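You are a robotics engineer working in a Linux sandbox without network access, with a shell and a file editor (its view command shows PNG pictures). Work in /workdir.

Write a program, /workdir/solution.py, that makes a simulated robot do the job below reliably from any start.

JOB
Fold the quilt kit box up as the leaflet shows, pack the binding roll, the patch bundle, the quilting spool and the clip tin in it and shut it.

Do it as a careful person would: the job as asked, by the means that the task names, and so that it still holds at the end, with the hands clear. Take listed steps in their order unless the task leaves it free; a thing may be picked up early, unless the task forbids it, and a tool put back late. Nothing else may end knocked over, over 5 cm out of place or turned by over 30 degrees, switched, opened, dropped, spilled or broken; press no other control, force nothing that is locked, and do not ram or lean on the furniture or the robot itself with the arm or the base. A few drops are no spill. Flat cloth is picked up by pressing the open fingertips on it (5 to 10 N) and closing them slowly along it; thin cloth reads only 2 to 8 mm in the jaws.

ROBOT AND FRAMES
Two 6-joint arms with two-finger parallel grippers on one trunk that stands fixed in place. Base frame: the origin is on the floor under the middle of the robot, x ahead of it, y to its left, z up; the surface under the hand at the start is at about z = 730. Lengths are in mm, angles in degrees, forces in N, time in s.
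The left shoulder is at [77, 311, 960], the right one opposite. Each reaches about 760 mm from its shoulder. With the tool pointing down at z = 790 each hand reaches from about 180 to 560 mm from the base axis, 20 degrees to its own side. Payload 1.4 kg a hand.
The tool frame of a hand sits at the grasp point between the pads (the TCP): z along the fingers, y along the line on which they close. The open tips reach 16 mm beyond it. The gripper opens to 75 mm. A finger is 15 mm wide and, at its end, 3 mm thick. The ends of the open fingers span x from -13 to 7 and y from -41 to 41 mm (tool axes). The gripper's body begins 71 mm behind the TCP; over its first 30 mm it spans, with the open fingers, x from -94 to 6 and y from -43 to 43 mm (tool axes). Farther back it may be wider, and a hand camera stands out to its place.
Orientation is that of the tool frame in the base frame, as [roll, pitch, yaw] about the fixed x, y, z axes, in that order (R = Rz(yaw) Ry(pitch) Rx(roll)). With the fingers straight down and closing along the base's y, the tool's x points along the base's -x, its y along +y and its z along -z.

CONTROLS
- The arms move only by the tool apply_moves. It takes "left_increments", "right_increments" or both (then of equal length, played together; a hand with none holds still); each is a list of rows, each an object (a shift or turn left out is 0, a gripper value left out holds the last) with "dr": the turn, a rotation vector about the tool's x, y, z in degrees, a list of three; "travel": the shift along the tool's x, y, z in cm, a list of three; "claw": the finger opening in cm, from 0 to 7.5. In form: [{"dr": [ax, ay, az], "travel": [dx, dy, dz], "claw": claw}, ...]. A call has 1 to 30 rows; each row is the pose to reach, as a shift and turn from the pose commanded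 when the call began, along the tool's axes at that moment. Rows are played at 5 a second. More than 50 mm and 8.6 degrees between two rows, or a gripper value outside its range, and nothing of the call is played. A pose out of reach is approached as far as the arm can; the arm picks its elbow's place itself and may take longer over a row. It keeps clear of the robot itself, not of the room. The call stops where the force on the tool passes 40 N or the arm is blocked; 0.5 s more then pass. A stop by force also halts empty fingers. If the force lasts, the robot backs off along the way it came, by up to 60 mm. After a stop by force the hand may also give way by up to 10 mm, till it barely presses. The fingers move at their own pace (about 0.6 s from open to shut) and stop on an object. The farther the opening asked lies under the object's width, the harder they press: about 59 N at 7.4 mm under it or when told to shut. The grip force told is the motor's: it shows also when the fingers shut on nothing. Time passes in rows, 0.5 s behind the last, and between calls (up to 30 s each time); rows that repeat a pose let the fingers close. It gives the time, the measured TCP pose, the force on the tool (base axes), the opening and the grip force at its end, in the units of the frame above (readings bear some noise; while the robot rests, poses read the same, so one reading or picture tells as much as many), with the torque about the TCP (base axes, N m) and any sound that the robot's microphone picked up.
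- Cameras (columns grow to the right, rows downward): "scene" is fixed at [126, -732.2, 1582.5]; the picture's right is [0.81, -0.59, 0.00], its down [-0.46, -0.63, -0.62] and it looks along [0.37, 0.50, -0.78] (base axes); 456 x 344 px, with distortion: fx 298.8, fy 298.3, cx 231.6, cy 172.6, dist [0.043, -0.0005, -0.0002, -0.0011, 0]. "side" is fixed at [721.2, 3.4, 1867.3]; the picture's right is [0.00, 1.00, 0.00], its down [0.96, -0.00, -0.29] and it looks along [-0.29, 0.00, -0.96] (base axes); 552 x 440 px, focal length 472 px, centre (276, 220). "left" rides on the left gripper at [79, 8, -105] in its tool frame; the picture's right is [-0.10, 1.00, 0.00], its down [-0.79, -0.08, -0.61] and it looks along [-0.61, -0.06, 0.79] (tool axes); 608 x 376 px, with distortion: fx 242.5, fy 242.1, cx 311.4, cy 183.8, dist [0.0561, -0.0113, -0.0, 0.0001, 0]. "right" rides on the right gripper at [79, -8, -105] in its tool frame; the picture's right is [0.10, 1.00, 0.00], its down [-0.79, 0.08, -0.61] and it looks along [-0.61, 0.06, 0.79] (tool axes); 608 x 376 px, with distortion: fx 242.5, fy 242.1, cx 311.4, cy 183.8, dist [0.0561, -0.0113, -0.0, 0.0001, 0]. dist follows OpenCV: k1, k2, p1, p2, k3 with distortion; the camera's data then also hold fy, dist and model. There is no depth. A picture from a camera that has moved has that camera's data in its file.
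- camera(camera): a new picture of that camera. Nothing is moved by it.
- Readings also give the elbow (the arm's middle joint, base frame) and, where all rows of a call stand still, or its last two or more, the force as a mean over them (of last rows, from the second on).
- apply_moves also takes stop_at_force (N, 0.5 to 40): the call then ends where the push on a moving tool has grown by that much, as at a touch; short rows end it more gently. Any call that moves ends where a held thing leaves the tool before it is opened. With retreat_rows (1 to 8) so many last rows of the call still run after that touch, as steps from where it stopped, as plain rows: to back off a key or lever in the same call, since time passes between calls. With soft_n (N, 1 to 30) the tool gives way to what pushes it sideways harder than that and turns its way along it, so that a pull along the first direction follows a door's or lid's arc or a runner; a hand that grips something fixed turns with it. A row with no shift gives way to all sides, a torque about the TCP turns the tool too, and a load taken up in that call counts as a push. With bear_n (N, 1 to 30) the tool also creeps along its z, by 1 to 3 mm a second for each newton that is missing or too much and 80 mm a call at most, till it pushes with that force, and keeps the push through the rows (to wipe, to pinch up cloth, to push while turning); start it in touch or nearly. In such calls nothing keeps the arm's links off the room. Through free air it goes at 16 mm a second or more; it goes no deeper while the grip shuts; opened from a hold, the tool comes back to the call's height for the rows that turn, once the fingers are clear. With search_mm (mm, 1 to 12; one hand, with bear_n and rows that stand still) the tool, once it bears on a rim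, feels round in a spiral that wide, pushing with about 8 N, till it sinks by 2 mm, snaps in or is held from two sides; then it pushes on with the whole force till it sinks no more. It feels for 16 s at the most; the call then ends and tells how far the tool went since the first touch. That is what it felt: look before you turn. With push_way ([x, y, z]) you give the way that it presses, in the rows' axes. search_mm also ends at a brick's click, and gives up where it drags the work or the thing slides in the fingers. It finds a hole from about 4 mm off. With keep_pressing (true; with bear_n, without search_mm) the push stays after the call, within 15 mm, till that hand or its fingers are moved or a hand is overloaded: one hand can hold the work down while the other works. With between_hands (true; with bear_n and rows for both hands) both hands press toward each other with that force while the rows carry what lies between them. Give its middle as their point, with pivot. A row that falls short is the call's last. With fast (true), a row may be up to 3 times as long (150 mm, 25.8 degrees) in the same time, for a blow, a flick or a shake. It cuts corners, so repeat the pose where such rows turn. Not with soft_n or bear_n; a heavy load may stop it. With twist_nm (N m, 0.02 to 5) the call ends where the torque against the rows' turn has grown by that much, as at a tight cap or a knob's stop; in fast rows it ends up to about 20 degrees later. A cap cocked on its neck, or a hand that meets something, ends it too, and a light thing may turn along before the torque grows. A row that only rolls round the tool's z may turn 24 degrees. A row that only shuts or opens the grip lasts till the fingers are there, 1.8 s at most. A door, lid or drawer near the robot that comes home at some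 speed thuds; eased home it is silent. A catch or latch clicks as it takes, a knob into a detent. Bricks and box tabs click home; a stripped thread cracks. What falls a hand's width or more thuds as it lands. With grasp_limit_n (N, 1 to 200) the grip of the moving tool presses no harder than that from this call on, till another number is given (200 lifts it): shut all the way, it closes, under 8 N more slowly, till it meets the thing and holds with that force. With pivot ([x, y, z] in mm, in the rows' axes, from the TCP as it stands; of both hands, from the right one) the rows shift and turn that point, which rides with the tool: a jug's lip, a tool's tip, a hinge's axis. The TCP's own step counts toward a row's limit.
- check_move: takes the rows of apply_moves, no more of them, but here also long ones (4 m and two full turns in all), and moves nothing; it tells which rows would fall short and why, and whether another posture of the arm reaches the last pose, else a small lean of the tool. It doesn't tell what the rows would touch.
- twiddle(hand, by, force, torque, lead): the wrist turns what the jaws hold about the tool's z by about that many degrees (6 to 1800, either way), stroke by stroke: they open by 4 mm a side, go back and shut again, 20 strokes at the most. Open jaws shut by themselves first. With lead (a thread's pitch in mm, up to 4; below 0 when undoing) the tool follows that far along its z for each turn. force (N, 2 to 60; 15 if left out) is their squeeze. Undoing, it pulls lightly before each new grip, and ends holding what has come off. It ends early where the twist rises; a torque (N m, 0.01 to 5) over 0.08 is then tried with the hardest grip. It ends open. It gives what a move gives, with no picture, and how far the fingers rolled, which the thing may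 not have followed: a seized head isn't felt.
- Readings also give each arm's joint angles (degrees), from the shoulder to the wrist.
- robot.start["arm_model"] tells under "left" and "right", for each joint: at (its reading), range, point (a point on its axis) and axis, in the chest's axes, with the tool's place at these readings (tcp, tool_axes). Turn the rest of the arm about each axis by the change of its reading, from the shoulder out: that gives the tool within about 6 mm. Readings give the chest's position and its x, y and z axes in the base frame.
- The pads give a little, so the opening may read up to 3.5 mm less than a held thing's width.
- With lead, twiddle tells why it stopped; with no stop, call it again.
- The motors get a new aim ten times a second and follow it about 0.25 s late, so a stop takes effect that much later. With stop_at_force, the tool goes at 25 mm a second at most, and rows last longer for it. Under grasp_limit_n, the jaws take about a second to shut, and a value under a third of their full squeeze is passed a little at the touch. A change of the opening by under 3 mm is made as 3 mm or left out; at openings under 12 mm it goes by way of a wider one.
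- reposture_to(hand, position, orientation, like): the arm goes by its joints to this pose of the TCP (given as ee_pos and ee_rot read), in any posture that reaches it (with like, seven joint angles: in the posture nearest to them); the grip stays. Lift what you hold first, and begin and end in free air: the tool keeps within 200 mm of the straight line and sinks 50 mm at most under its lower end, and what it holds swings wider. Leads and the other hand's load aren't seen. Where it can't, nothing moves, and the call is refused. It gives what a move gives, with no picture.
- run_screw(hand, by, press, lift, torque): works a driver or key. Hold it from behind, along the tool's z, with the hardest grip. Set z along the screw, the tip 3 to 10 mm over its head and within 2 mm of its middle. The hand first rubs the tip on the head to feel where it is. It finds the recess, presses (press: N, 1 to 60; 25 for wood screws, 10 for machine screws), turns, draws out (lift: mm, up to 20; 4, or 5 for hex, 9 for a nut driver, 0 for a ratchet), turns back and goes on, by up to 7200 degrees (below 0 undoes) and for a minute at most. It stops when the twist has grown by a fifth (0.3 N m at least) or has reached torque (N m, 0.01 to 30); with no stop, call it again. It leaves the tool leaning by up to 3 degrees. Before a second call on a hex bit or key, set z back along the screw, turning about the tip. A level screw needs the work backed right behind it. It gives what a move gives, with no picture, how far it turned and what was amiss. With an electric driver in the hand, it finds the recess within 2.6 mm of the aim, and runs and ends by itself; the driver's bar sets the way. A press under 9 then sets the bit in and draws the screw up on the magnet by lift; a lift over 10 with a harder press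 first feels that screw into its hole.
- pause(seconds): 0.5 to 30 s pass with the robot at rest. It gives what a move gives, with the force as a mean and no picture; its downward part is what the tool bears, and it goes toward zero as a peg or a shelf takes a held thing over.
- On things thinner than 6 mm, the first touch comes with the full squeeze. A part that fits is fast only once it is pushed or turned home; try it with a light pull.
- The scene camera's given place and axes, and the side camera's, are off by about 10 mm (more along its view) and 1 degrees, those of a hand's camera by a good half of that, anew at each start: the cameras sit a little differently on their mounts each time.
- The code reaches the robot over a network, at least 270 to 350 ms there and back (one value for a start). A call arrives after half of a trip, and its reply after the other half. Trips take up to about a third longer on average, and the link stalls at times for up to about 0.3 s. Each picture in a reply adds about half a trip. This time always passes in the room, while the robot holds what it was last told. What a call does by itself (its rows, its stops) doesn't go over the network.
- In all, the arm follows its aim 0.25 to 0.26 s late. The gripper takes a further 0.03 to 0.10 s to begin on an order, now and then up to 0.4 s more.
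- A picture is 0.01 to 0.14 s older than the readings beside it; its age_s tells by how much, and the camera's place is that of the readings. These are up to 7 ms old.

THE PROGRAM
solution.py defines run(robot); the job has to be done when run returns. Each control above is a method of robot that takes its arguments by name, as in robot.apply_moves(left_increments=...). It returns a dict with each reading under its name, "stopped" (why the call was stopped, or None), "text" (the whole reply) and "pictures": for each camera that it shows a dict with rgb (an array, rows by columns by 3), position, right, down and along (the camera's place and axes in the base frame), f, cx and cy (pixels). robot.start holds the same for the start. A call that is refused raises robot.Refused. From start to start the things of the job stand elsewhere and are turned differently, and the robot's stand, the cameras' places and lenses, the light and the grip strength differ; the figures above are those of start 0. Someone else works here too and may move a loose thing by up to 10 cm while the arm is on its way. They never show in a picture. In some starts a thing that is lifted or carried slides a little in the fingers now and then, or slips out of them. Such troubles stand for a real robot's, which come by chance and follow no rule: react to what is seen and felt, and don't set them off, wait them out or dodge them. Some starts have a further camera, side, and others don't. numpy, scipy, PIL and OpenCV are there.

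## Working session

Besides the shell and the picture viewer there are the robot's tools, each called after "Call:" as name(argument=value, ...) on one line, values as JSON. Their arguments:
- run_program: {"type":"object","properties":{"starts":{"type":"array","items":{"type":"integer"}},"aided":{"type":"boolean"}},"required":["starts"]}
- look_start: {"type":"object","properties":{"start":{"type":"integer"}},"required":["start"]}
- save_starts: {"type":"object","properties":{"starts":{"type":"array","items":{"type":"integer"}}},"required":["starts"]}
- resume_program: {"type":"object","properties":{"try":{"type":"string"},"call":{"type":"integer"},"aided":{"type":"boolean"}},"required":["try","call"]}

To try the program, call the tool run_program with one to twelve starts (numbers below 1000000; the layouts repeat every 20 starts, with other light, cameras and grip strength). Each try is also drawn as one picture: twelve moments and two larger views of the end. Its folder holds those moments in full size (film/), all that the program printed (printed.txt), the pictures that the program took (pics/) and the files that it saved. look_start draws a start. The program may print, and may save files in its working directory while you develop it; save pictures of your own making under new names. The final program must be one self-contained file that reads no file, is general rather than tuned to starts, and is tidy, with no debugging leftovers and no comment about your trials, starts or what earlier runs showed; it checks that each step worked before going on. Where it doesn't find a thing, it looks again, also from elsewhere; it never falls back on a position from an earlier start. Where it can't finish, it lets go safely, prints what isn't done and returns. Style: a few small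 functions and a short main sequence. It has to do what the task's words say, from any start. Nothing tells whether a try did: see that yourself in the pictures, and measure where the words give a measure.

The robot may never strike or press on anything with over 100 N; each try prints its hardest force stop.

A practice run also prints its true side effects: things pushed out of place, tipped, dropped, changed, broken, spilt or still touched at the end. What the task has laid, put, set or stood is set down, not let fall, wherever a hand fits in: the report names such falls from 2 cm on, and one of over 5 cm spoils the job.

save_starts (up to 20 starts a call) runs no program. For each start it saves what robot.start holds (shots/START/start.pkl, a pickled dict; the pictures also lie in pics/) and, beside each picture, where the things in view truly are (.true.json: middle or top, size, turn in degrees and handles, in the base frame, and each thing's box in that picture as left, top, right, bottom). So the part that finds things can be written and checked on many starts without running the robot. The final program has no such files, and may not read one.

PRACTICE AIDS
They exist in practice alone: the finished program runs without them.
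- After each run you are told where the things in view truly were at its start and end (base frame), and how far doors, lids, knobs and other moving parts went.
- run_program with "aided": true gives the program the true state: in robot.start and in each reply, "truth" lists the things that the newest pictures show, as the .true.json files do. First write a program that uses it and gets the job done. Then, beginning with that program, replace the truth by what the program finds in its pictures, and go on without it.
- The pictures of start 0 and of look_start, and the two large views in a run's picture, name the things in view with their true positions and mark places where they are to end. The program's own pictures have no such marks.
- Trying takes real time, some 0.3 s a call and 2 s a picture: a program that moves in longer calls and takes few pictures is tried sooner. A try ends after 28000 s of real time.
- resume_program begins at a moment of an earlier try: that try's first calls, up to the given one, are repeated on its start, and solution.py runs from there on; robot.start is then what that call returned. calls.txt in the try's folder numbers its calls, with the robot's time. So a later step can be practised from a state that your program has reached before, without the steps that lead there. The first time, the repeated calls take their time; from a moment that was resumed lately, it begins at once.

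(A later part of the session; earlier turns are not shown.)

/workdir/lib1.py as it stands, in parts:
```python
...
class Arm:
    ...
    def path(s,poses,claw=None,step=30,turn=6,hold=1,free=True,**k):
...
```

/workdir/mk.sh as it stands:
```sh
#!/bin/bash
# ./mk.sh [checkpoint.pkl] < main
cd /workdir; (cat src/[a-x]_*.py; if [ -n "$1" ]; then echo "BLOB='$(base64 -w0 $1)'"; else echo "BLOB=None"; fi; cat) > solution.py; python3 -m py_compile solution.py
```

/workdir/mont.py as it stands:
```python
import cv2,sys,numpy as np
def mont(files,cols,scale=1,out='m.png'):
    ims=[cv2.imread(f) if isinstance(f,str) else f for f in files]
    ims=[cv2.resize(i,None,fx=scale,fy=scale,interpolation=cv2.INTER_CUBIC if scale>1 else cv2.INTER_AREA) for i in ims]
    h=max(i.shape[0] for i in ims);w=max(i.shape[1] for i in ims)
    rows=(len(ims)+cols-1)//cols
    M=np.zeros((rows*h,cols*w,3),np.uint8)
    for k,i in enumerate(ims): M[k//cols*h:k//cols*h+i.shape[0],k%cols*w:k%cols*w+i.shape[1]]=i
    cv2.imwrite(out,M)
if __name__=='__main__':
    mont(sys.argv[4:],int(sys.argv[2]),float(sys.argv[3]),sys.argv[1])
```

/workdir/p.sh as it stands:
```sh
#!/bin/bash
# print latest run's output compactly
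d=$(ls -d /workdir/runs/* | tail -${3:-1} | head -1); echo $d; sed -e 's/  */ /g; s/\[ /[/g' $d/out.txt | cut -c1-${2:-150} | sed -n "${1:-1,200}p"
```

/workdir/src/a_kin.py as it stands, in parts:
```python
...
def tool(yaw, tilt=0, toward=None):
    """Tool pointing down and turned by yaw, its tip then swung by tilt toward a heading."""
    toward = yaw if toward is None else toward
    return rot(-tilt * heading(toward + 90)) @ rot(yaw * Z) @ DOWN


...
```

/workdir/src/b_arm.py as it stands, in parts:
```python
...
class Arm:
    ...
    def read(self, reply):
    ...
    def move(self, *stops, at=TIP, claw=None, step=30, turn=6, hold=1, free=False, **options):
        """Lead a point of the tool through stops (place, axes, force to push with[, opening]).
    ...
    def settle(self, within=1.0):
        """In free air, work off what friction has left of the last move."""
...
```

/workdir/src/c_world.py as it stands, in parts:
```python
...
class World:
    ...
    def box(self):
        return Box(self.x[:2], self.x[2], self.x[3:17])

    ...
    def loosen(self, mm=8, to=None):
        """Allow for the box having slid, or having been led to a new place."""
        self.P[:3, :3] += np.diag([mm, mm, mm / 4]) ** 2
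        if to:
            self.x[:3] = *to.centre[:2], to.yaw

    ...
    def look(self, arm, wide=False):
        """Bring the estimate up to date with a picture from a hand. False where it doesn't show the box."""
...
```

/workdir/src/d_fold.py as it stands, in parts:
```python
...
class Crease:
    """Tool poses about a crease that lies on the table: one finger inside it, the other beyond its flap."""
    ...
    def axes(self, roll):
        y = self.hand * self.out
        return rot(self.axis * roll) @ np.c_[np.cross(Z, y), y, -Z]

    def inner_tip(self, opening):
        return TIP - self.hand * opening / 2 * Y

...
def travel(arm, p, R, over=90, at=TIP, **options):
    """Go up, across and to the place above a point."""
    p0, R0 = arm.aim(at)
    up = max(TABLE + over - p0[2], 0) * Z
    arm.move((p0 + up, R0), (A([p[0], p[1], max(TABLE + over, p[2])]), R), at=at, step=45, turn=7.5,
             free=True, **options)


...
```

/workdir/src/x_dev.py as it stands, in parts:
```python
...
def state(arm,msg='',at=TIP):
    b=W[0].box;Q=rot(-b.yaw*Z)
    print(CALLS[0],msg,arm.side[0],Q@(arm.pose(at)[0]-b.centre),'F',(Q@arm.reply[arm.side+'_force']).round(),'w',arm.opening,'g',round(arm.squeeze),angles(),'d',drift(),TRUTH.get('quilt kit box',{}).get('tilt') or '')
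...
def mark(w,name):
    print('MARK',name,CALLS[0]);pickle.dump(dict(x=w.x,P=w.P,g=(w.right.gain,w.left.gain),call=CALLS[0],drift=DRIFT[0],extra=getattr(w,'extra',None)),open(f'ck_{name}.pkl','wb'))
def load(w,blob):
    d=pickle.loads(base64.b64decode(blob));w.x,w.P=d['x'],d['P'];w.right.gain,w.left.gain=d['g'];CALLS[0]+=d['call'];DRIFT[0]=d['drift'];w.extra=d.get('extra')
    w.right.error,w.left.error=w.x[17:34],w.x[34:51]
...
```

View /workdir/start0/pics/000_scene.png

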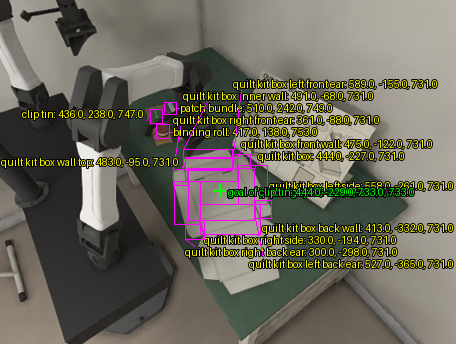

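```bash
cd /workdir && python3 mont.py m.png 3 1.3 runs/046_start16/film/0[2-9]*.png runs/046_start16/film/10*.png && cat runs/046_start16/printed.txt | head -20; python3 - <<'E'
import json
t=json.load(open('shots/16/pics/000_scene.true.json')) if __import__('os').path.exists('shots/16/pics/000_scene.true.json') else None
import glob
print(glob.glob('shots/16/*')+glob.glob('shots/16/pics/*'))
for e in (t['things'] if isinstance(t,dict) and 'things' in t else t): print({k:v for k,v in e.items() if k not in('box',)})
E
```

```text
['shots/16/start.pkl', 'shots/16/pics', 'shots/16/pics/000_scene.png', 'shots/16/pics/000_left.json', 'shots/16/pics/000_left.png', 'shots/16/pics/000_side.true.json', 'shots/16/pics/000_scene.json', 'shots/16/pics/000_scene.true.json', 'shots/16/pics/000_right.true.json', 'shots/16/pics/000_right.png', 'shots/16/pics/000_left.true.json', 'shots/16/pics/000_side.json', 'shots/16/pics/000_right.json', 'shots/16/pics/000_side.png']
{'name': 'quilt kit box', 'centre': [431.0, -170.0, 731.0], 'size': [187.0, 168.0, 3.0], 'yaw': 176.0, 'tilt': 0, 'foot_top_z': [730.0, 733.0]}
{'name': 'binding roll', 'centre': [299.0, 189.0, 753.0], 'size': [48.0, 48.0, 30.0], 'yaw': -90.0, 'tilt': 0, 'foot_top_z': [738.0, 768.0]}
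{'name': 'quilt kit box inside', 'top': [431.0, -172.0, 733.0], 'size': [160.0, 131.0], 'yaw': 176.0}
{'name': 'patch bundle', 'centre': [423.0, 125.0, 749.0], 'size': [52.0, 53.0, 21.0], 'yaw': -86.0, 'tilt': 0, 'foot_top_z': [738.0, 759.0]}
{'name': 'quilting spool', 'centre': [326.0, 117.0, 755.0], 'size': [32.0, 32.0, 34.0], 'yaw': -90.0, 'tilt': 0, 'foot_top_z': [738.0, 772.0]}
{'name': 'clip tin', 'centre': [401.0, 195.0, 747.0], 'size': [43.0, 61.0, 19.0], 'yaw': -93.0, 'tilt': 0, 'foot_top_z': [738.0, 757.0]}
{'name': 'quilt kit box right front ear', 'centre': [321.0, -52.0, 731.0], 'handles': [[327.0, -29.0, 731.0]], 'moves': 'turns', 'axis': [1.0, -0.07, 0.0], 'pivot': [318.0, -81.0, 731.0], 'now': -0.0, 'shut_open': [90.0, 0.0]}
{'name': 'quilt kit box right side', 'centre': [313.0, -161.0, 731.0], 'moves': 'turns', 'axis': [0.07, 1.0, 0.0], 'pivot': [338.0, -163.0, 731.0], 'now': 0.0, 'shut_open': [90.0, 0.0]}
{'name': 'parts board', 'centre': [361.0, 157.0, 734.0], 'size': [150.0, 230.0, 8.0], 'yaw': -90.0, 'tilt': 0, 'foot_top_z': [730.0, 738.0]}
{'name': 'quilt kit box front wall', 'centre': [439.0, -61.0, 731.0], 'moves': 'turns', 'axis': [1.0, -0.07, 0.0], 'pivot': [438.0, -86.0, 731.0], 'now': -0.0, 'shut_open': [90.0, 0.0]}
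{'name': 'quilt kit box right back ear', 'centre': [305.0, -270.0, 731.0], 'handles': [[308.0, -292.0, 731.0]], 'moves': 'turns', 'axis': [-1.0, 0.07, 0.0], 'pivot': [306.0, -242.0, 731.0], 'now': 0.0, 'shut_open': [90.0, 0.0]}
{'name': 'quilt kit box wall top', 'centre': [441.0, -33.0, 731.0], 'moves': 'turns', 'axis': [1.0, -0.07, 0.0], 'pivot': [441.0, -36.0, 731.0], 'now': -0.0, 'shut_open': [90.0, 0.0]}
{'name': 'quilt kit box inner wall', 'centre': [444.0, -5.0, 731.0], 'handles': [[445.0, 12.0, 731.0]], 'moves': 'turns', 'axis': [1.0, -0.07, 0.0], 'pivot': [442.0, -30.0, 731.0], 'now': -0.0, 'shut_open': [90.0, 0.0]}
{'name': 'quilt kit box back wall', 'centre': [423.0, -279.0, 731.0], 'moves': 'turns', 'axis': [-1.0, 0.07, 0.0], 'pivot': [425.0, -254.0, 731.0], 'now': -0.0, 'shut_open': [90.0, 0.0]}
{'name': 'quilt kit box right lid wing', 'centre': [307.0, -378.0, 731.0], 'handles': [[292.0, -388.0, 731.0]], 'moves': 'turns', 'axis': [0.07, 1.0, 0.0], 'pivot': [327.0, -376.0, 731.0], 'now': 0.0, 'shut_open': [90.0, 0.0]}
{'name': 'quilt kit box left front ear', 'centre': [558.0, -69.0, 731.0], 'handles': [[549.0, -46.0, 731.0]], 'moves': 'turns', 'axis': [1.0, -0.07, 0.0], 'pivot': [556.0, -98.0, 731.0], 'now': -0.0, 'shut_open': [90.0, 0.0]}
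```

View /workdir/m.png

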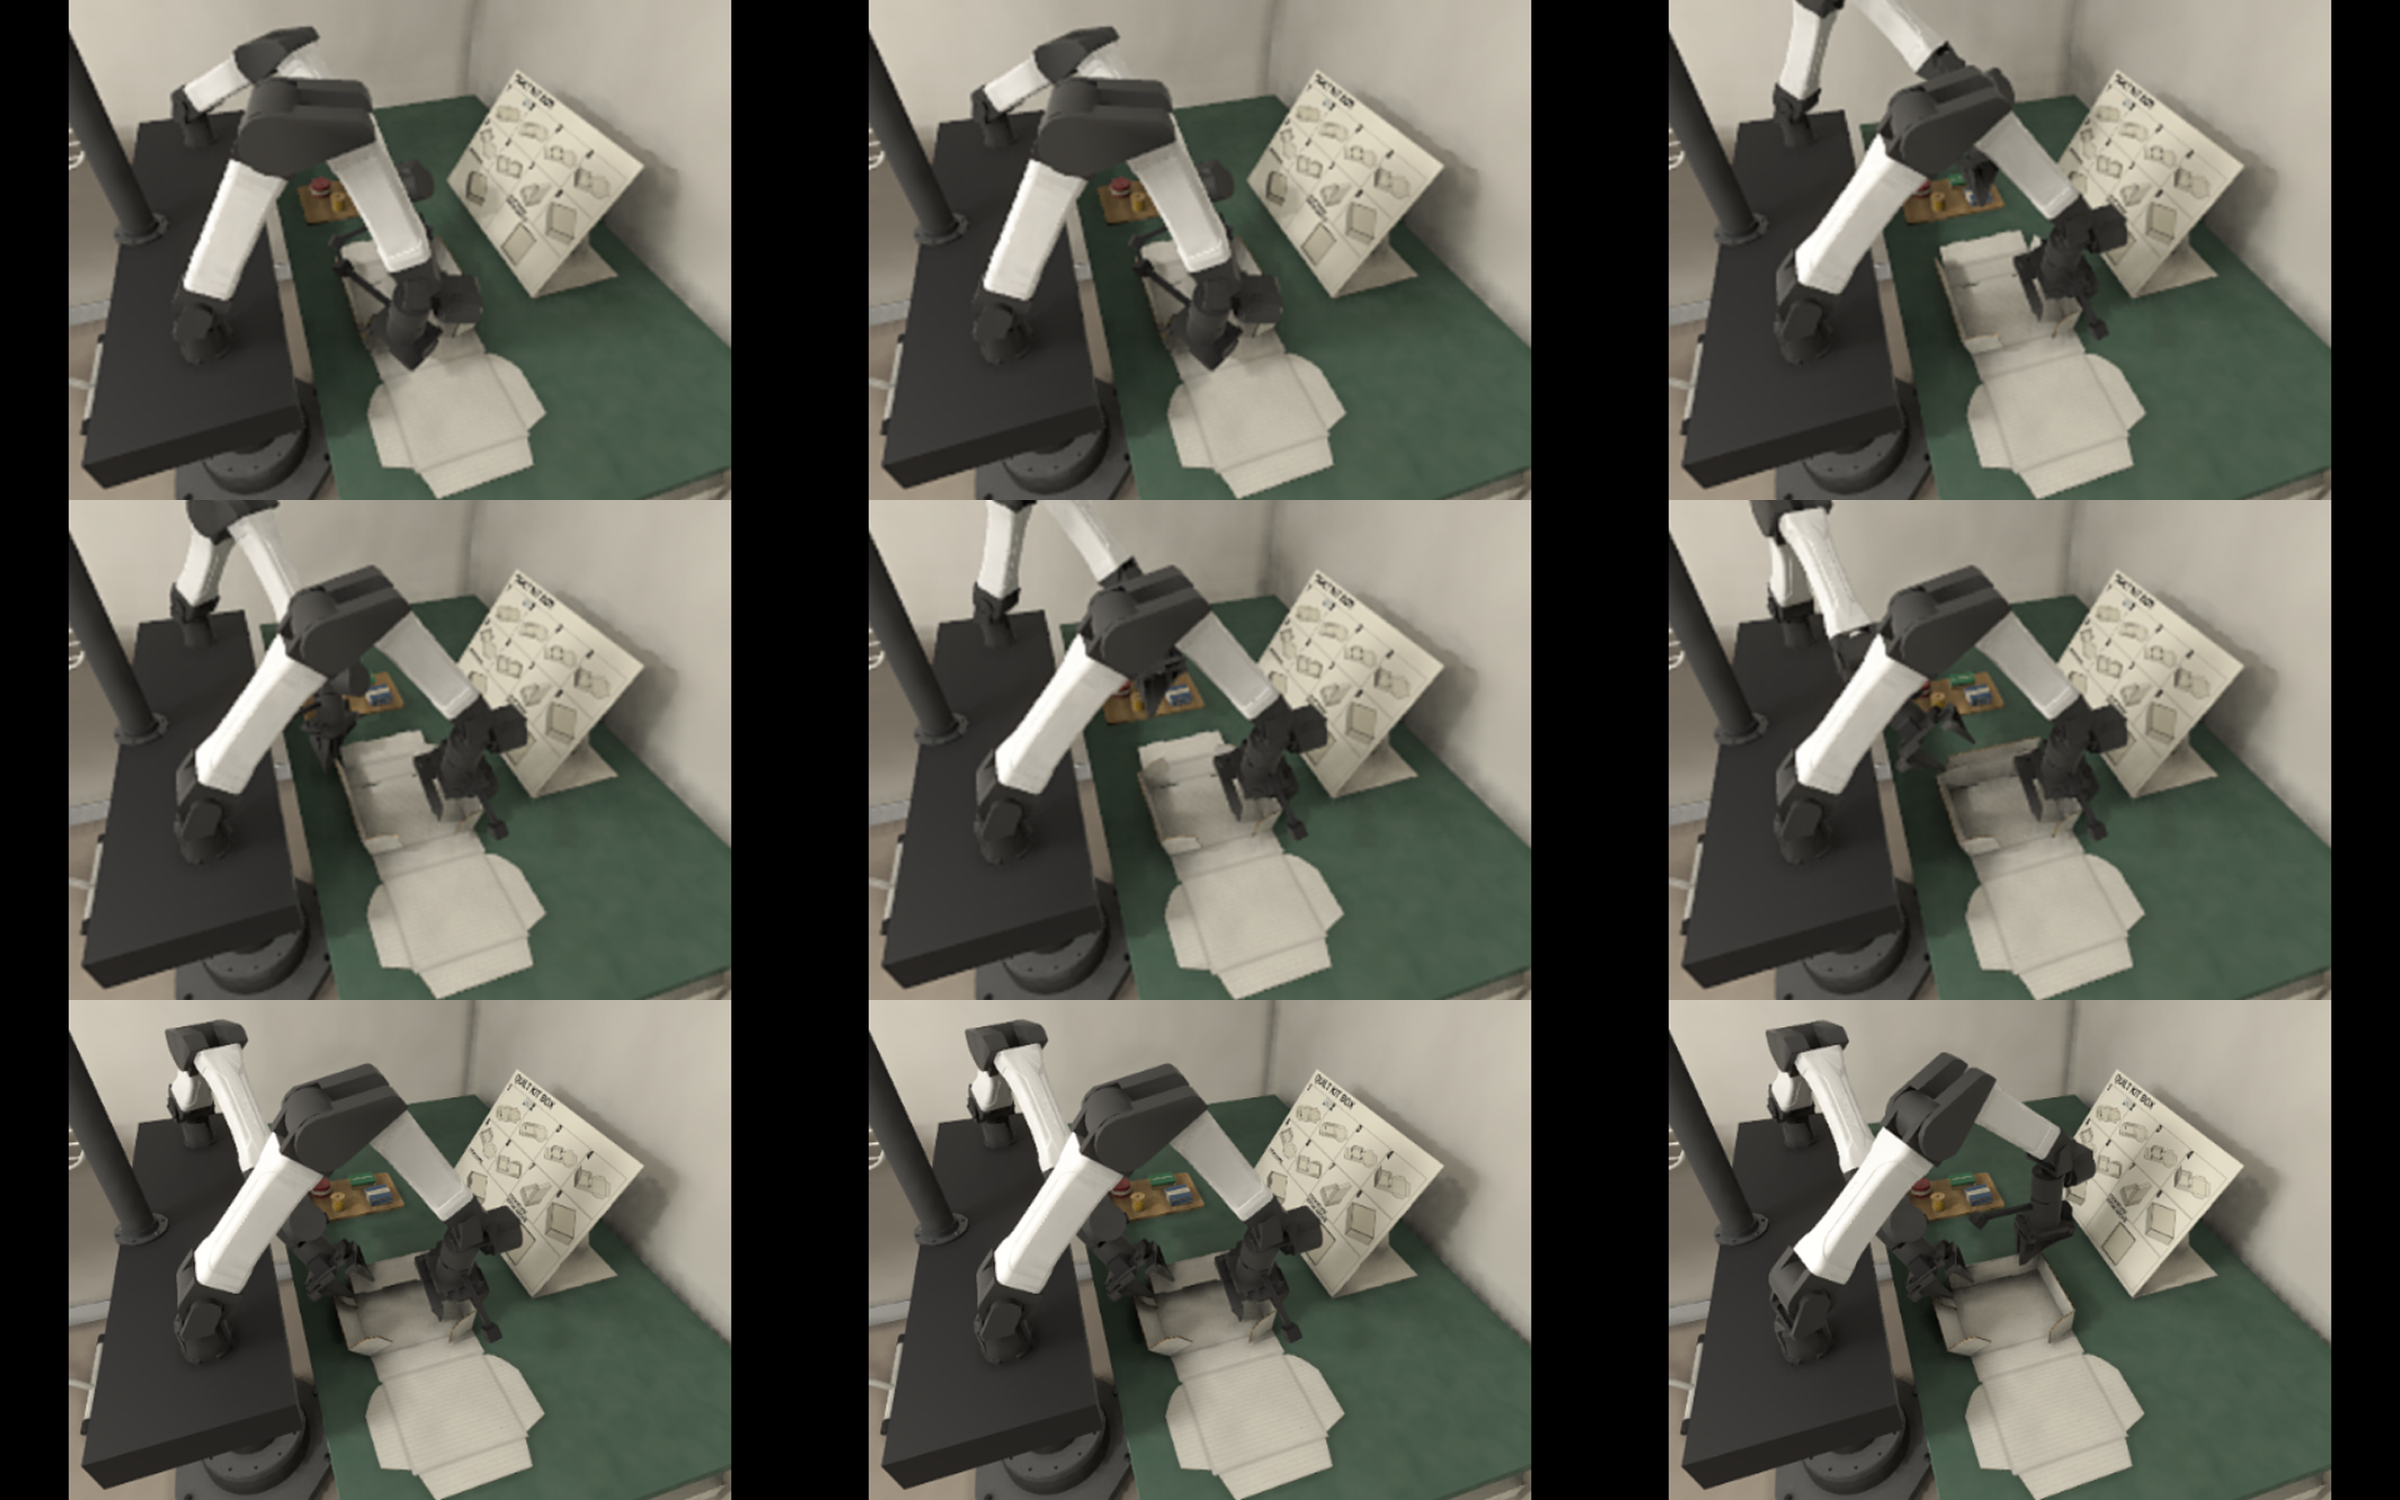

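```bash
cd /workdir && for r in runs/04[0-3]*; do echo $r; grep -E "clamp|dragged|bend|push|done" $r/out.txt | sed -e 's/  */ /g; s/\[ /[/g' | cut -c1-190 | head -16; done
```

```text
runs/040_start16
runs/041_start16
51 clamp 36 r [-88.6 -22.5 33.3] F [-6. -2. 1.] w 2.3 g 38 side-=88 d [4.5 0.9 -0. ] 1
52 dragged r [-87.3 -22.1 4. ] F [4. 3. -3.] w 2.3 g 38 d [5.4 0.5 -0.3] 1
53 bend 46 r [-83. -19.8 2.1] F [-5. -0. 7.] w 2.3 g 38 side-=133 d [11.4 2.5 -0.8] 
54 push r [-67.1 -20.1 19.9] F [-9. 0. 7.] w 11.7 g 2 d [15.4 2.5 -0.9] 
55 done r [-89.3 -19.3 73. ] F [0. -1. -4.] w 25.7 g 0 side-=71 d [13.4 0.5 -0.3] 
104 clamp 41 r [94.8 -20.9 31.3] F [9. 2. 3.] w 2.0 g 47 side+=90 d [-1. -0.4 -0.9] 
105 dragged r [92.3 -22. 3.9] F [-3. -1. -2.] w 2.0 g 47 d [-3. -0.4 -0.8] 1
106 bend 48 r [92.2 -23.2 4.3] F [-1. -0. 9.] w 2.0 g 47 side+=137 front ear+=-2 back ear+=-2 d [-5. -3.4 -0.8] 
107 push r [68.7 -22.3 26.6] F [3. -2. 7.] w 11.7 g 2 d [-10. -4.4 -0.3] 
108 done r [91.3 -19.4 63.6] F [-1. 1. -4.] w 25.7 g 0 side+=69 d [-13. 3.6 0.2] 
runs/042_start16
57 clamp 35 r [-84.9 -21.7 34.9] F [-6. -2. 2.] w 2.0 g 59 side-=87 d [9.5 1.9 -0.2] 1
58 dragged r [-87.3 -21.6 4.1] F [4. 4. -2.] w 2.0 g 59 d [5.3 1.4 -0.3] 2
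59 bend 48 r [-83.8 -18.9 0.8] F [-5. 0. 7.] w 2.0 g 59 side-=135 d [10.3 3.4 -0.8] 
60 push r [-71.8 -19.2 15.7] F [-7. 1. 16.] w 12.5 g 2 front ear-=-3 back ear-=-3 d [10.3 3.4 -0.8] 
61 done r [-81. -17.6 81.1] F [0. -2. -3.] w 26.5 g 0 side-=75 front ear-=-1 back ear-=-1 d [13.3 1.4 0.3] 
103 clamp 38 r [94.6 -21.3 29.3] F [10. 2. -0.] w 3.5 g 7 side+=87 d [-4.1 -0.4 -0.4] 
104 dragged r [93.5 -22.3 1.2] F [-1. -1. -1.] w 3.5 g 8 d [-4.1 -0.4 -0.4] 
105 bend 54 r [91.2 -23.9 0.9] F [1. 2. 10.] w 2.3 g 59 side+=141 front ear+=-6 back ear+=-7 d [-10.1 -2.4 -0.4] 
106 push r [72.4 -21.6 15.2] F [-0. -1. 16.] w 12.1 g 3 front ear+=-14 back ear+=-14 d [-10.1 -2.4 -0.4] 
107 done r [88.6 -17.2 72. ] F [-0. 0. -4.] w 26.1 g 0 side+=78 front ear+=-1 back ear+=-1 d [-12.1 5.6 -0.4] 
runs/043_start16
 want (3, 3, 33) [-22. 170. 17.] push [-0.5 -0.9 0.4] 200 l [-16.8 177.9 11.5] F [0. 2. -6.] w 0.0 g 11 front=2 top=2 inner=27 d [-3. 3.5 -0.3] 
 want (8, 4, 37) [-21. 164. 28.] push [-0.9 -1.7 0.7] 201 l [-16.8 170.4 23.9] F [0. 3. -4.] w 0.0 g 11 front=5 top=5 inner=36 d [-3. 3.5 -0.3] 
 want (16, 6, 42) [-21. 152. 43.] push [-1.3 -2.2 0.9] 202 l [-16.6 155.9 40.8] F [1. 4. -4.] w 0.0 g 11 front=12 top=9 inner=45 d [-3. 3.5 -0.3] 
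 want (32, 8, 46) [-21. 135. 61.] push [-1.7 -2.6 1.3] 203 l [-16.8 139.5 57.6] F [0. 4. -6.] w 0.0 g 11 front=26 top=11 inner=49 d [-3. 3.5 -0.3] 
 want (52, 9, 50) [-21. 109. 74.] push [-1.1 -2.6 -0. ] 204 l [-23.7 103.5 83.4] F [-5. 8. 2.] w 0.0 g 11 front=53 front ear-=72 front ear+=68 d [-3. 3.5 -0.3] 
 want (72, 9, 51) [-21. 82. 78.] push [-0.6 -2.4 -1.1] 205 l [-22.7 76.2 87.6] F [-7. 9. 2.] w 0.0 g 11 front=74 inner=44 front ear-=83 front ear+=81 d [-3. 3.5 -0.3] 
 want (86, 10, 55) [-21. 62. 73.] push [-0.1 -2.2 -2.2] 206 l [-22.8 55.3 83.6] F [-7. 8. 4.] w 0.0 g 11 front=88 front ear-=94 front ear+=97 d [-3. 3.5 -0.3] 
 want (90, 20, 60) [-20. 54. 64.] push [0.4 -1.6 -3.5] 207 l [-22.5 43.6 78.3] F [-6. 8. 5.] w 0.0 g 11 front=96 front ear-=107 side+=64 front ear+=110 d [-3. 3.5 -0.3] 
 want (90, 35, 63) [-20. 51. 54.] push [1. -1.6 -5.7] 208 l [-22. 40.5 74.1] F [-6. 8. 8.] w 0.0 g 11 inner=50 front ear-=111 side+=67 front ear+=114 d [-3. 3.5 -0.3] 
 want (90, 48, 65) [-20. 52. 46.] push [1.7 -1.9 -8.6] 209 l [-20.5 38.7 71.6] F [-1. 3. 12.] w 0.0 g 11 front=98 top=13 inner=53 side-=72 front ear-=114 front ear+=118 d [-3. 3.5 -0.3] 
```

```bash
cd /workdir
cat >> src/d_fold.py <<'E'


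def score(world, arm, flap, along, hand):
    """Press one fingertip down well inside a raised flap and close the other over it, so that it is creased flat."""
    c = Crease(world.box, flap, along, hand)
    root = c.point - (c.width + 3.5) * c.out
    travel(arm, root, c.axes(3), 80, c.inner_tip(75), claw=75, grasp_limit_n=200)
    world.loosen()
    world.look(arm)
    c = Crease(world.box, flap, along, hand)
    root = c.point - (c.width + 3.5) * c.out
    arm.move((root + 8 * Z, c.axes(3)), at=c.inner_tip(75), step=20, free=True)
    arm.settle()
    arm.move((root, c.axes(3)), (root, c.axes(3), -20 * Z), at=c.inner_tip(75), step=4)
    state(arm, 'root', c.inner_tip(75))
    for roll, opening in ((6, 58), (25, 61), (33, 58), (33, 45), (33, 30), (33, 20), (33, 14)):
        arm.move((root, c.axes(roll), -22 * Z, opening), at=c.inner_tip, turn=4)
        state(arm, f'score {roll} {opening}', c.inner_tip(arm.opening))
    arm.move((root, c.axes(33), -18 * Z, 58), (root, c.axes(15), -12 * Z, 72), (root + 70 * Z, c.axes(15), 0, 72), at=c.inner_tip)
    state(arm, 'scored')
E
./mk.sh runs/042_start16/ck_left.pkl <<'EOF'
def main(w):
    R,L=w.right,w.left
    travel(L,w.box(-40,260,170),tool(0,10,-70))
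    score(w,R,'side+',20,-1)
    score(w,R,'side-',-20,1)
    mark(w,'scored')
EOF
```

```text
(no output)
```

Call:
resume_program(try="042_start16", call=151, aided=true)

```text
start 16: the program ran to its end; ended at 351 s after 30 calls; force stops 0; side effects: none; picture: runs/047_start16/film.png
truly, at the start (base frame, mm): quilt kit box middle [431.0, -170.0, 731.0], turned 176.0 degrees; binding roll middle [299.0, 189.0, 753.0], turned -90.0 degrees; quilt kit box inside top [431.0, -172.0, 733.0], turned 176.0 degrees; patch bundle middle [423.0, 125.0, 749.0], turned -86.0 degrees; quilting spool middle [326.0, 117.0, 755.0], turned -90.0 degrees; clip tin middle [401.0, 195.0, 747.0], turned -93.0 degrees; quilt kit box right front ear middle [321.0, -52.0, 731.0], turned to -0.0 degrees (shut 90.0, open 0.0); quilt kit box right side middle [313.0, -161.0, 731.0], turned to 0.0 degrees (shut 90.0, open 0.0); parts board middle [361.0, 157.0, 734.0], turned -90.0 degrees; quilt kit box front wall middle [439.0, -61.0, 731.0], turned to -0.0 degrees (shut 90.0, open 0.0); quilt kit box right back ear middle [305.0, -270.0, 731.0], turned to 0.0 degrees (shut 90.0, open 0.0); quilt kit box wall top middle [441.0, -33.0, 731.0], turned to -0.0 degrees (shut 90.0, open 0.0); quilt kit box inner wall middle [444.0, -5.0, 731.0], turned to -0.0 degrees (shut 90.0, open 0.0); quilt kit box back wall middle [423.0, -279.0, 731.0], turned to -0.0 degrees (shut 90.0, open 0.0); quilt kit box right lid wing middle [307.0, -378.0, 731.0], turned to 0.0 degrees (shut 90.0, open 0.0); quilt kit box left front ear middle [558.0, -69.0, 731.0], turned to -0.0 degrees (shut 90.0, open 0.0)
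truly, at the end (base frame, mm): quilt kit box middle [398.0, -219.0, 732.0], turned 180.0 degrees; binding roll middle [299.0, 189.0, 753.0], turned -90.0 degrees; quilt kit box inside top [398.0, -221.0, 733.0], turned 180.0 degrees; patch bundle middle [423.0, 125.0, 749.0], turned -86.0 degrees; quilting spool middle [326.0, 117.0, 755.0], turned -90.0 degrees; clip tin middle [401.0, 195.0, 747.0], turned -93.0 degrees; quilt kit box right side middle [300.0, -218.0, 756.0], turned to 79.4 degrees (shut 90.0, open 0.0); quilt kit box right back ear middle [299.0, -327.0, 756.0], turned to -0.7 degrees (shut 90.0, open 0.0); quilt kit box right front ear middle [301.0, -108.0, 756.0], turned to -0.7 degrees (shut 90.0, open 0.0); quilt kit box back wall middle [397.0, -328.0, 731.0], turned to -0.0 degrees (shut 90.0, open 0.0); quilt kit box front wall middle [399.0, -110.0, 732.0], turned to 0.0 degrees (shut 90.0, open 0.0); quilt kit box left side middle [495.0, -220.0, 756.0], turned to 81.9 degrees (shut 90.0, open 0.0); quilt kit box wall top middle [399.0, -81.0, 732.0], turned to -0.2 degrees (shut 90.0, open 0.0); quilt kit box left back ear middle [494.0, -328.0, 756.0], turned to 0.3 degrees (shut 90.0, open 0.0); quilt kit box inner wall middle [400.0, -56.0, 742.0], turned to 24.4 degrees (shut 90.0, open 0.0); parts board middle [361.0, 157.0, 734.0], turned -90.0 degrees
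truly, parts that move: quilt kit box right front ear turns from 90 (shut) to 0 (open) degrees: -0 at the start, -5.8 to -0 on the way, -0.7 at the end; quilt kit box right side turns from 90 (shut) to 0 (open) degrees: 0 at the start, 0 to 137.4 on the way, 79.4 at the end; quilt kit box front wall turns from 90 (shut) to 0 (open) degrees: -0 at the start, -0 to 0.1 on the way, 0 at the end; quilt kit box right back ear turns from 90 (shut) to 0 (open) degrees: 0 at the start, -5.7 to 0 on the way, -0.7 at the end; quilt kit box wall top turns from 90 (shut) to 0 (open) degrees: -0 at the start, -0.2 to -0 on the way, -0.2 at the end; quilt kit box inner wall turns from 90 (shut) to 0 (open) degrees: -0 at the start, -0 to 24.5 on the way, 24.4 at the end; quilt kit box back wall turns from 90 (shut) to 0 (open) degrees: -0 at the start, -0 to 0.1 on the way, -0 at the end; quilt kit box right lid wing turns from 90 (shut) to 0 (open) degrees: 0 at the start, 0 to 0.1 on the way, 0.1 at the end
```

```bash
cd /workdir && ./p.sh 1,90 190
```

```text
/workdir/runs/047_start16
156 look r 31 0 [385.8 -215.2 0.4] moved [2.3 -0.9 -0. ] d [-7.5 1.6 -0.2] 
158 root r [40. -19.3 3. ] F [-0. 0. 21.] w 74.9 g 0 inner=24 side-=74 side+=78 d [-7.5 1.6 -0.2] 
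159 score 6 58 r [41.3 -17.7 3.1] F [5. -0. 17.] w 58.1 g 0 side+=91 d [-6.5 1.6 -0.2] 
160 score 25 61 r [38.4 -17.9 2.7] F [2. 0. 18.] w 60.5 g 0 side+=102 d [-6.5 1.6 -0.2] 
161 score 33 58 r [37.8 -17.8 2.7] F [3. 1. 19.] w 56.9 g 0 side+=110 d [-6.5 1.6 -0.2] 
162 score 33 45 r [39.7 -17.8 2.9] F [-1. -1. 24.] w 44.9 g 0 side+=123 d [-6.5 1.6 -0.2] 
163 score 33 30 r [47.3 -16.7 3.5] F [5. 0. 19.] w 30.4 g 4 side+=138 front ear+=-6 back ear+=-6 d [-6.5 1.6 -0.2] 
164 score 33 20 r [54.5 -16.1 6.3] F [5. -1. 16.] w 21.4 g 6 side+=141 front ear+=-10 back ear+=-10 d [-7.5 1.6 -0.2] 
165 score 33 14 r [58.8 -15.8 9.3] F [4. -1. 17.] w 15.2 g 6 front ear+=-13 back ear+=-13 d [-7.5 1.6 -0.2] 
166 scored r [78.6 -14.1 86.7] F [-1. 1. -2.] w 71.8 g 0 side+=82 front ear+=0 back ear+=0 d [-19.5 1.6 0.4] 
168 look r 28 0 [372.6 -210.3 1.2] moved [-13.2 4.8 0.8] d [-6.2 -3.2 -0.3] side+=78(82)
168 look r 28 0 [372.4 -210.2 1.2] moved [-13.4 5. 0.8] d [-6.1 -3.4 -0.4] side+=78(82)
172 root r [-38.9 -19.1 2.4] F [-0. 2. 22.] w 74.5 g 0 side-=65 d [-3.5 0.6 -0.7] 
173 score 6 58 r [-40.2 -18.7 3. ] F [-3. 2. 22.] w 58.1 g 0 side-=85 d [-4.5 1.6 -0.7] 
174 score 25 61 r [-40.8 -19.3 3.6] F [-3. 1. 21.] w 60.5 g 0 side-=97 d [-4.5 1.6 -0.7] 
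175 score 33 58 r [-41.9 -19.5 4.2] F [-5. -0. 20.] w 56.6 g 0 side-=105 d [-4.5 1.6 -0.7] 
176 score 33 45 r [-43.2 -19.2 4.2] F [-5. -0. 20.] w 44.1 g 0 side-=118 d [-4.5 1.6 -0.7] 
177 score 33 30 r [-47.2 -19.1 4.4] F [-6. 1. 20.] w 30.4 g 3 side-=136 front ear-=-3 back ear-=-3 d [-4.5 1.6 -0.7] 
178 score 33 20 r [-59.3 -20.2 4.8] F [-5. 0. 18.] w 21.1 g 4 front ear-=-6 back ear-=-6 d [-4.5 1.6 -0.7] 
! 179 right ['stopped in row 2 (right hand): the held thing left the tool; the commanded pose is now the measured one']
180 score 33 14 r [-75. -21.5 10. ] F [-2. -0. 1.] w 13.3 g 0 side-=122 front ear-=-1 back ear-=-1 d [-1.5 0.6 -0.7] 
181 scored r [-71.9 -18.5 82.9] F [-1. 0. -3.] w 72.5 g 0 side-=79 d [4.5 -0.4 -1.2] 
MARK scored 181
```

```bash
cd /workdir && python3 - <<'E'
s=open('src/d_fold.py').read()
s=s.replace("((6, 58), (25, 61), (33, 58), (33, 45), (33, 30), (33, 20), (33, 14))","((6, 58), (25, 63), (40, 65), (48, 56), (50, 44), (50, 34), (48, 24), (46, 16))")
s=s.replace("arm.move((root, c.axes(33), -18 * Z, 58), (root, c.axes(15), -12 * Z, 72), (root + 70 * Z, c.axes(15), 0, 72), at=c.inner_tip)","arm.move((root, c.axes(46), -18 * Z, 58), (root, c.axes(40), -12 * Z, 75), (root + 5 * Z, c.axes(35), 0, 75), (root + 60 * Z, c.axes(25), 0, 75), at=c.inner_tip)")
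open('src/d_fold.py','w').write(s)
E
./mk.sh runs/042_start16/ck_left.pkl <<'EOF'
def main(w):
    R,L=w.right,w.left
    travel(L,w.box(-40,260,170),tool(0,10,-70))
    score(w,R,'side+',20,-1)
    score(w,R,'side-',-20,1)
    mark(w,'scored')
EOF
```

```text
(no output)
```

Call:
resume_program(try="042_start16", call=151, aided=true)

```text
start 16: the program ran to its end; ended at 363 s after 35 calls; force stops 2, the hardest at 57 N; side effects: none; picture: runs/048_start16/film.png
truly, at the start (base frame, mm): quilt kit box middle [431.0, -170.0, 731.0], turned 176.0 degrees; binding roll middle [299.0, 189.0, 753.0], turned -90.0 degrees; quilt kit box inside top [431.0, -172.0, 733.0], turned 176.0 degrees; patch bundle middle [423.0, 125.0, 749.0], turned -86.0 degrees; quilting spool middle [326.0, 117.0, 755.0], turned -90.0 degrees; clip tin middle [401.0, 195.0, 747.0], turned -93.0 degrees; quilt kit box right front ear middle [321.0, -52.0, 731.0], turned to -0.0 degrees (shut 90.0, open 0.0); quilt kit box right side middle [313.0, -161.0, 731.0], turned to 0.0 degrees (shut 90.0, open 0.0); parts board middle [361.0, 157.0, 734.0], turned -90.0 degrees; quilt kit box front wall middle [439.0, -61.0, 731.0], turned to -0.0 degrees (shut 90.0, open 0.0); quilt kit box right back ear middle [305.0, -270.0, 731.0], turned to 0.0 degrees (shut 90.0, open 0.0); quilt kit box wall top middle [441.0, -33.0, 731.0], turned to -0.0 degrees (shut 90.0, open 0.0); quilt kit box inner wall middle [444.0, -5.0, 731.0], turned to -0.0 degrees (shut 90.0, open 0.0); quilt kit box back wall middle [423.0, -279.0, 731.0], turned to -0.0 degrees (shut 90.0, open 0.0); quilt kit box right lid wing middle [307.0, -378.0, 731.0], turned to 0.0 degrees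 (shut 90.0, open 0.0); quilt kit box left front ear middle [558.0, -69.0, 731.0], turned to -0.0 degrees (shut 90.0, open 0.0)
truly, at the end (base frame, mm): quilt kit box middle [385.0, -216.0, 732.0], turned -179.0 degrees; binding roll middle [299.0, 189.0, 753.0], turned -90.0 degrees; quilt kit box inside top [385.0, -218.0, 733.0], turned -179.0 degrees; patch bundle middle [423.0, 125.0, 749.0], turned -86.0 degrees; quilting spool middle [326.0, 117.0, 755.0], turned -90.0 degrees; clip tin middle [401.0, 195.0, 747.0], turned -93.0 degrees; quilt kit box right side middle [292.0, -217.0, 757.0], turned to 90.9 degrees (shut 90.0, open 0.0); quilt kit box right back ear middle [278.0, -322.0, 757.0], turned to -34.2 degrees (shut 90.0, open 0.0); quilt kit box right front ear middle [274.0, -113.0, 757.0], turned to -34.2 degrees (shut 90.0, open 0.0); quilt kit box back wall middle [387.0, -325.0, 731.0], turned to -0.0 degrees (shut 90.0, open 0.0); quilt kit box front wall middle [383.0, -107.0, 732.0], turned to 0.1 degrees (shut 90.0, open 0.0); quilt kit box left side middle [481.0, -215.0, 757.0], turned to 84.1 degrees (shut 90.0, open 0.0); quilt kit box wall top middle [383.0, -78.0, 732.0], turned to -0.2 degrees (shut 90.0, open 0.0); quilt kit box left back ear middle [486.0, -323.0, 756.0], turned to -6.1 degrees (shut 90.0, open 0.0); quilt kit box inner wall middle [383.0, -53.0, 742.0], turned to 24.5 degrees (shut 90.0, open 0.0); parts board middle [361.0, 157.0, 734.0], turned -90.0 degrees
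truly, parts that move: quilt kit box right front ear turns from 90 (shut) to 0 (open) degrees: -0 at the start, -71.2 to -0 on the way, -34.2 at the end; quilt kit box right side turns from 90 (shut) to 0 (open) degrees: 0 at the start, 0 to 158.8 on the way, 90.9 at the end; quilt kit box front wall turns from 90 (shut) to 0 (open) degrees: -0 at the start, -0 to 0.1 on the way, 0.1 at the end; quilt kit box right back ear turns from 90 (shut) to 0 (open) degrees: 0 at the start, -71.1 to 0 on the way, -34.2 at the end; quilt kit box wall top turns from 90 (shut) to 0 (open) degrees: -0 at the start, -0.2 to -0 on the way, -0.2 at the end; quilt kit box inner wall turns from 90 (shut) to 0 (open) degrees: -0 at the start, -0 to 24.5 on the way, 24.5 at the end; quilt kit box back wall turns from 90 (shut) to 0 (open) degrees: -0 at the start, -0 to -0 on the way, -0 at the end; quilt kit box right lid wing turns from 90 (shut) to 0 (open) degrees: 0 at the start, 0 to 0.1 on the way, 0.1 at the end
```

```bash
cd /workdir && ./p.sh 1,90 190
```

```text
/workdir/runs/048_start16
156 look r 31 0 [385.8 -215.2 0.4] moved [2.3 -0.9 -0. ] d [-7.5 1.6 -0.2] 
158 root r [40.2 -19.7 3. ] F [0. 0. 21.] w 74.9 g 0 inner=24 side-=74 side+=78 d [-7.5 1.6 -0.2] 
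159 score 6 58 r [41.4 -18.2 3.1] F [5. 0. 17.] w 58.1 g 0 side+=91 d [-6.5 1.6 -0.2] 
160 score 25 63 r [38.5 -18.4 2.6] F [3. 0. 18.] w 63.2 g 0 side+=98 d [-6.5 1.6 -0.2] 
161 score 40 65 r [37.6 -18.8 1.7] F [-1. 1. 25.] w 64.7 g 0 side+=102 d [-6.5 1.6 -0.2] 
162 score 48 56 r [40.5 -17.6 3.9] F [-2. -0. 24.] w 55.4 g 0 side+=114 d [-6.5 1.6 -0.2] 
163 score 50 44 r [41.8 -17. 4.5] F [1. 1. 22.] w 44.1 g 0 side+=127 d [-6.5 1.6 -0.2] 
164 score 50 34 r [43.1 -16.2 4.4] F [0. -1. 22.] w 32.8 g 0 side+=139 front ear+=-9 back ear+=-9 d [-6.5 1.6 -0.2] 
165 score 48 24 r [45.3 -16.9 7.3] F [1. -3. 13.] w 25.0 g 7 side+=144 front ear+=-16 back ear+=-16 d [-6.5 1.6 -0.2] 
166 score 46 16 r [49.3 -17.9 12.3] F [0. -0. 12.] w 17.2 g 7 side+=146 front ear+=-22 back ear+=-22 d [-6.5 1.6 -0.2] 
167 scored r [75.8 -18.2 78.4] F [-1. 1. -4.] w 74.9 g 0 side+=84 front ear+=-6 back ear+=-6 d [-7.5 1.6 -0. ] 
169 look r 42 4 [383.9 -209.8 0.5] moved [-1.9 5.4 0.1] d [-5.6 -3.8 -0.2] side+=78(84) front ear+=-0(-6) back ear+=0(-6)
174 root r [-39.4 -19. 3.3] F [-0. -1. 22.] w 74.9 g 0 d [-5.6 -3.8 -0.2] 
175 score 6 58 r [-41.4 -20.1 3.2] F [-4. 1. 22.] w 57.7 g 0 side-=88 d [-6.6 -2.8 -0.2] 
176 score 25 63 r [-41.7 -20.6 3.7] F [-4. -0. 21.] w 62.8 g 0 side-=96 d [-6.6 -2.8 -0.2] 
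177 score 40 65 r [-42.3 -20.9 4.7] F [-5. -0. 21.] w 64.7 g 0 side-=99 d [-6.6 -2.8 -0.2] 
REACH right [344.6 -230.1 733. ] [16.5 65.3 73.2 87.8 78.7 -80.7] -0.38132265765801776
178 score 48 56 r [-44. -20.4 5.3] F [-10. -2. 23.] w 54.2 g 0 side-=112 d [-7.6 -2.8 -0.2] 
REACH right [344.6 -230.1 733. ] [16.2 69.1 68. 91.4 78.5 -81.4] -3.886265282628841
! 179 right ['stopped in row 3 (right hand): the force on the tool passed its limit at 47 N (the readings are from after the stop); the commanded pose is now the me']
180 score 50 44 r [-44.9 -18.7 4.8] F [-1. -0. 3.] w 43.3 g 0 side-=125 d [-6.6 -2.8 -0.2] 
REACH right [344.6 -230.1 733. ] [16.1 70.3 66.2 91.8 78.6 -81.4] -4.3564547234582705
! 181 right ['stopped in row 7 (right hand): the force on the tool passed its limit at 57 N (the readings are from after the stop); the commanded pose is now the me']
182 score 50 34 r [-45.2 -17.1 4.4] F [-0. 1. 1.] w 28.5 g 8 side-=142 front ear-=-17 back ear-=-17 d [-6.6 -2.8 -0.2] 
REACH right [344.6 -230.1 733. ] [16.1 69.3 67.8 89.2 78.9 -81. ] -1.7960561945307774
! 183 right ['stopped in row 7 (right hand): the held thing left the tool; the commanded pose is now the measured one']
184 score 48 24 r [-45.2 -17.2 4.3] F [-2. 1. 4.] w 23.8 g 4 side-=150 front ear-=-42 back ear-=-41 d [-6.6 -2.8 -0.2] 
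REACH right [344.6 -230.1 733. ] [16.2 68. 69.7 86.6 79.3 -80.6] 0.8212658412885929
185 score 46 16 r [-45.6 -18.6 5.5] F [1. 2. 15.] w 16.8 g 5 side-=159 front ear-=-71 back ear-=-71 d [-6.6 -2.8 -0.2] 
186 scored r [-71.8 -20.1 82. ] F [4. -0. 0.] w 74.5 g 0 side-=91 front ear-=-34 back ear-=-34 d [-6.6 -2.8 -0.2] 
MARK scored 186
```

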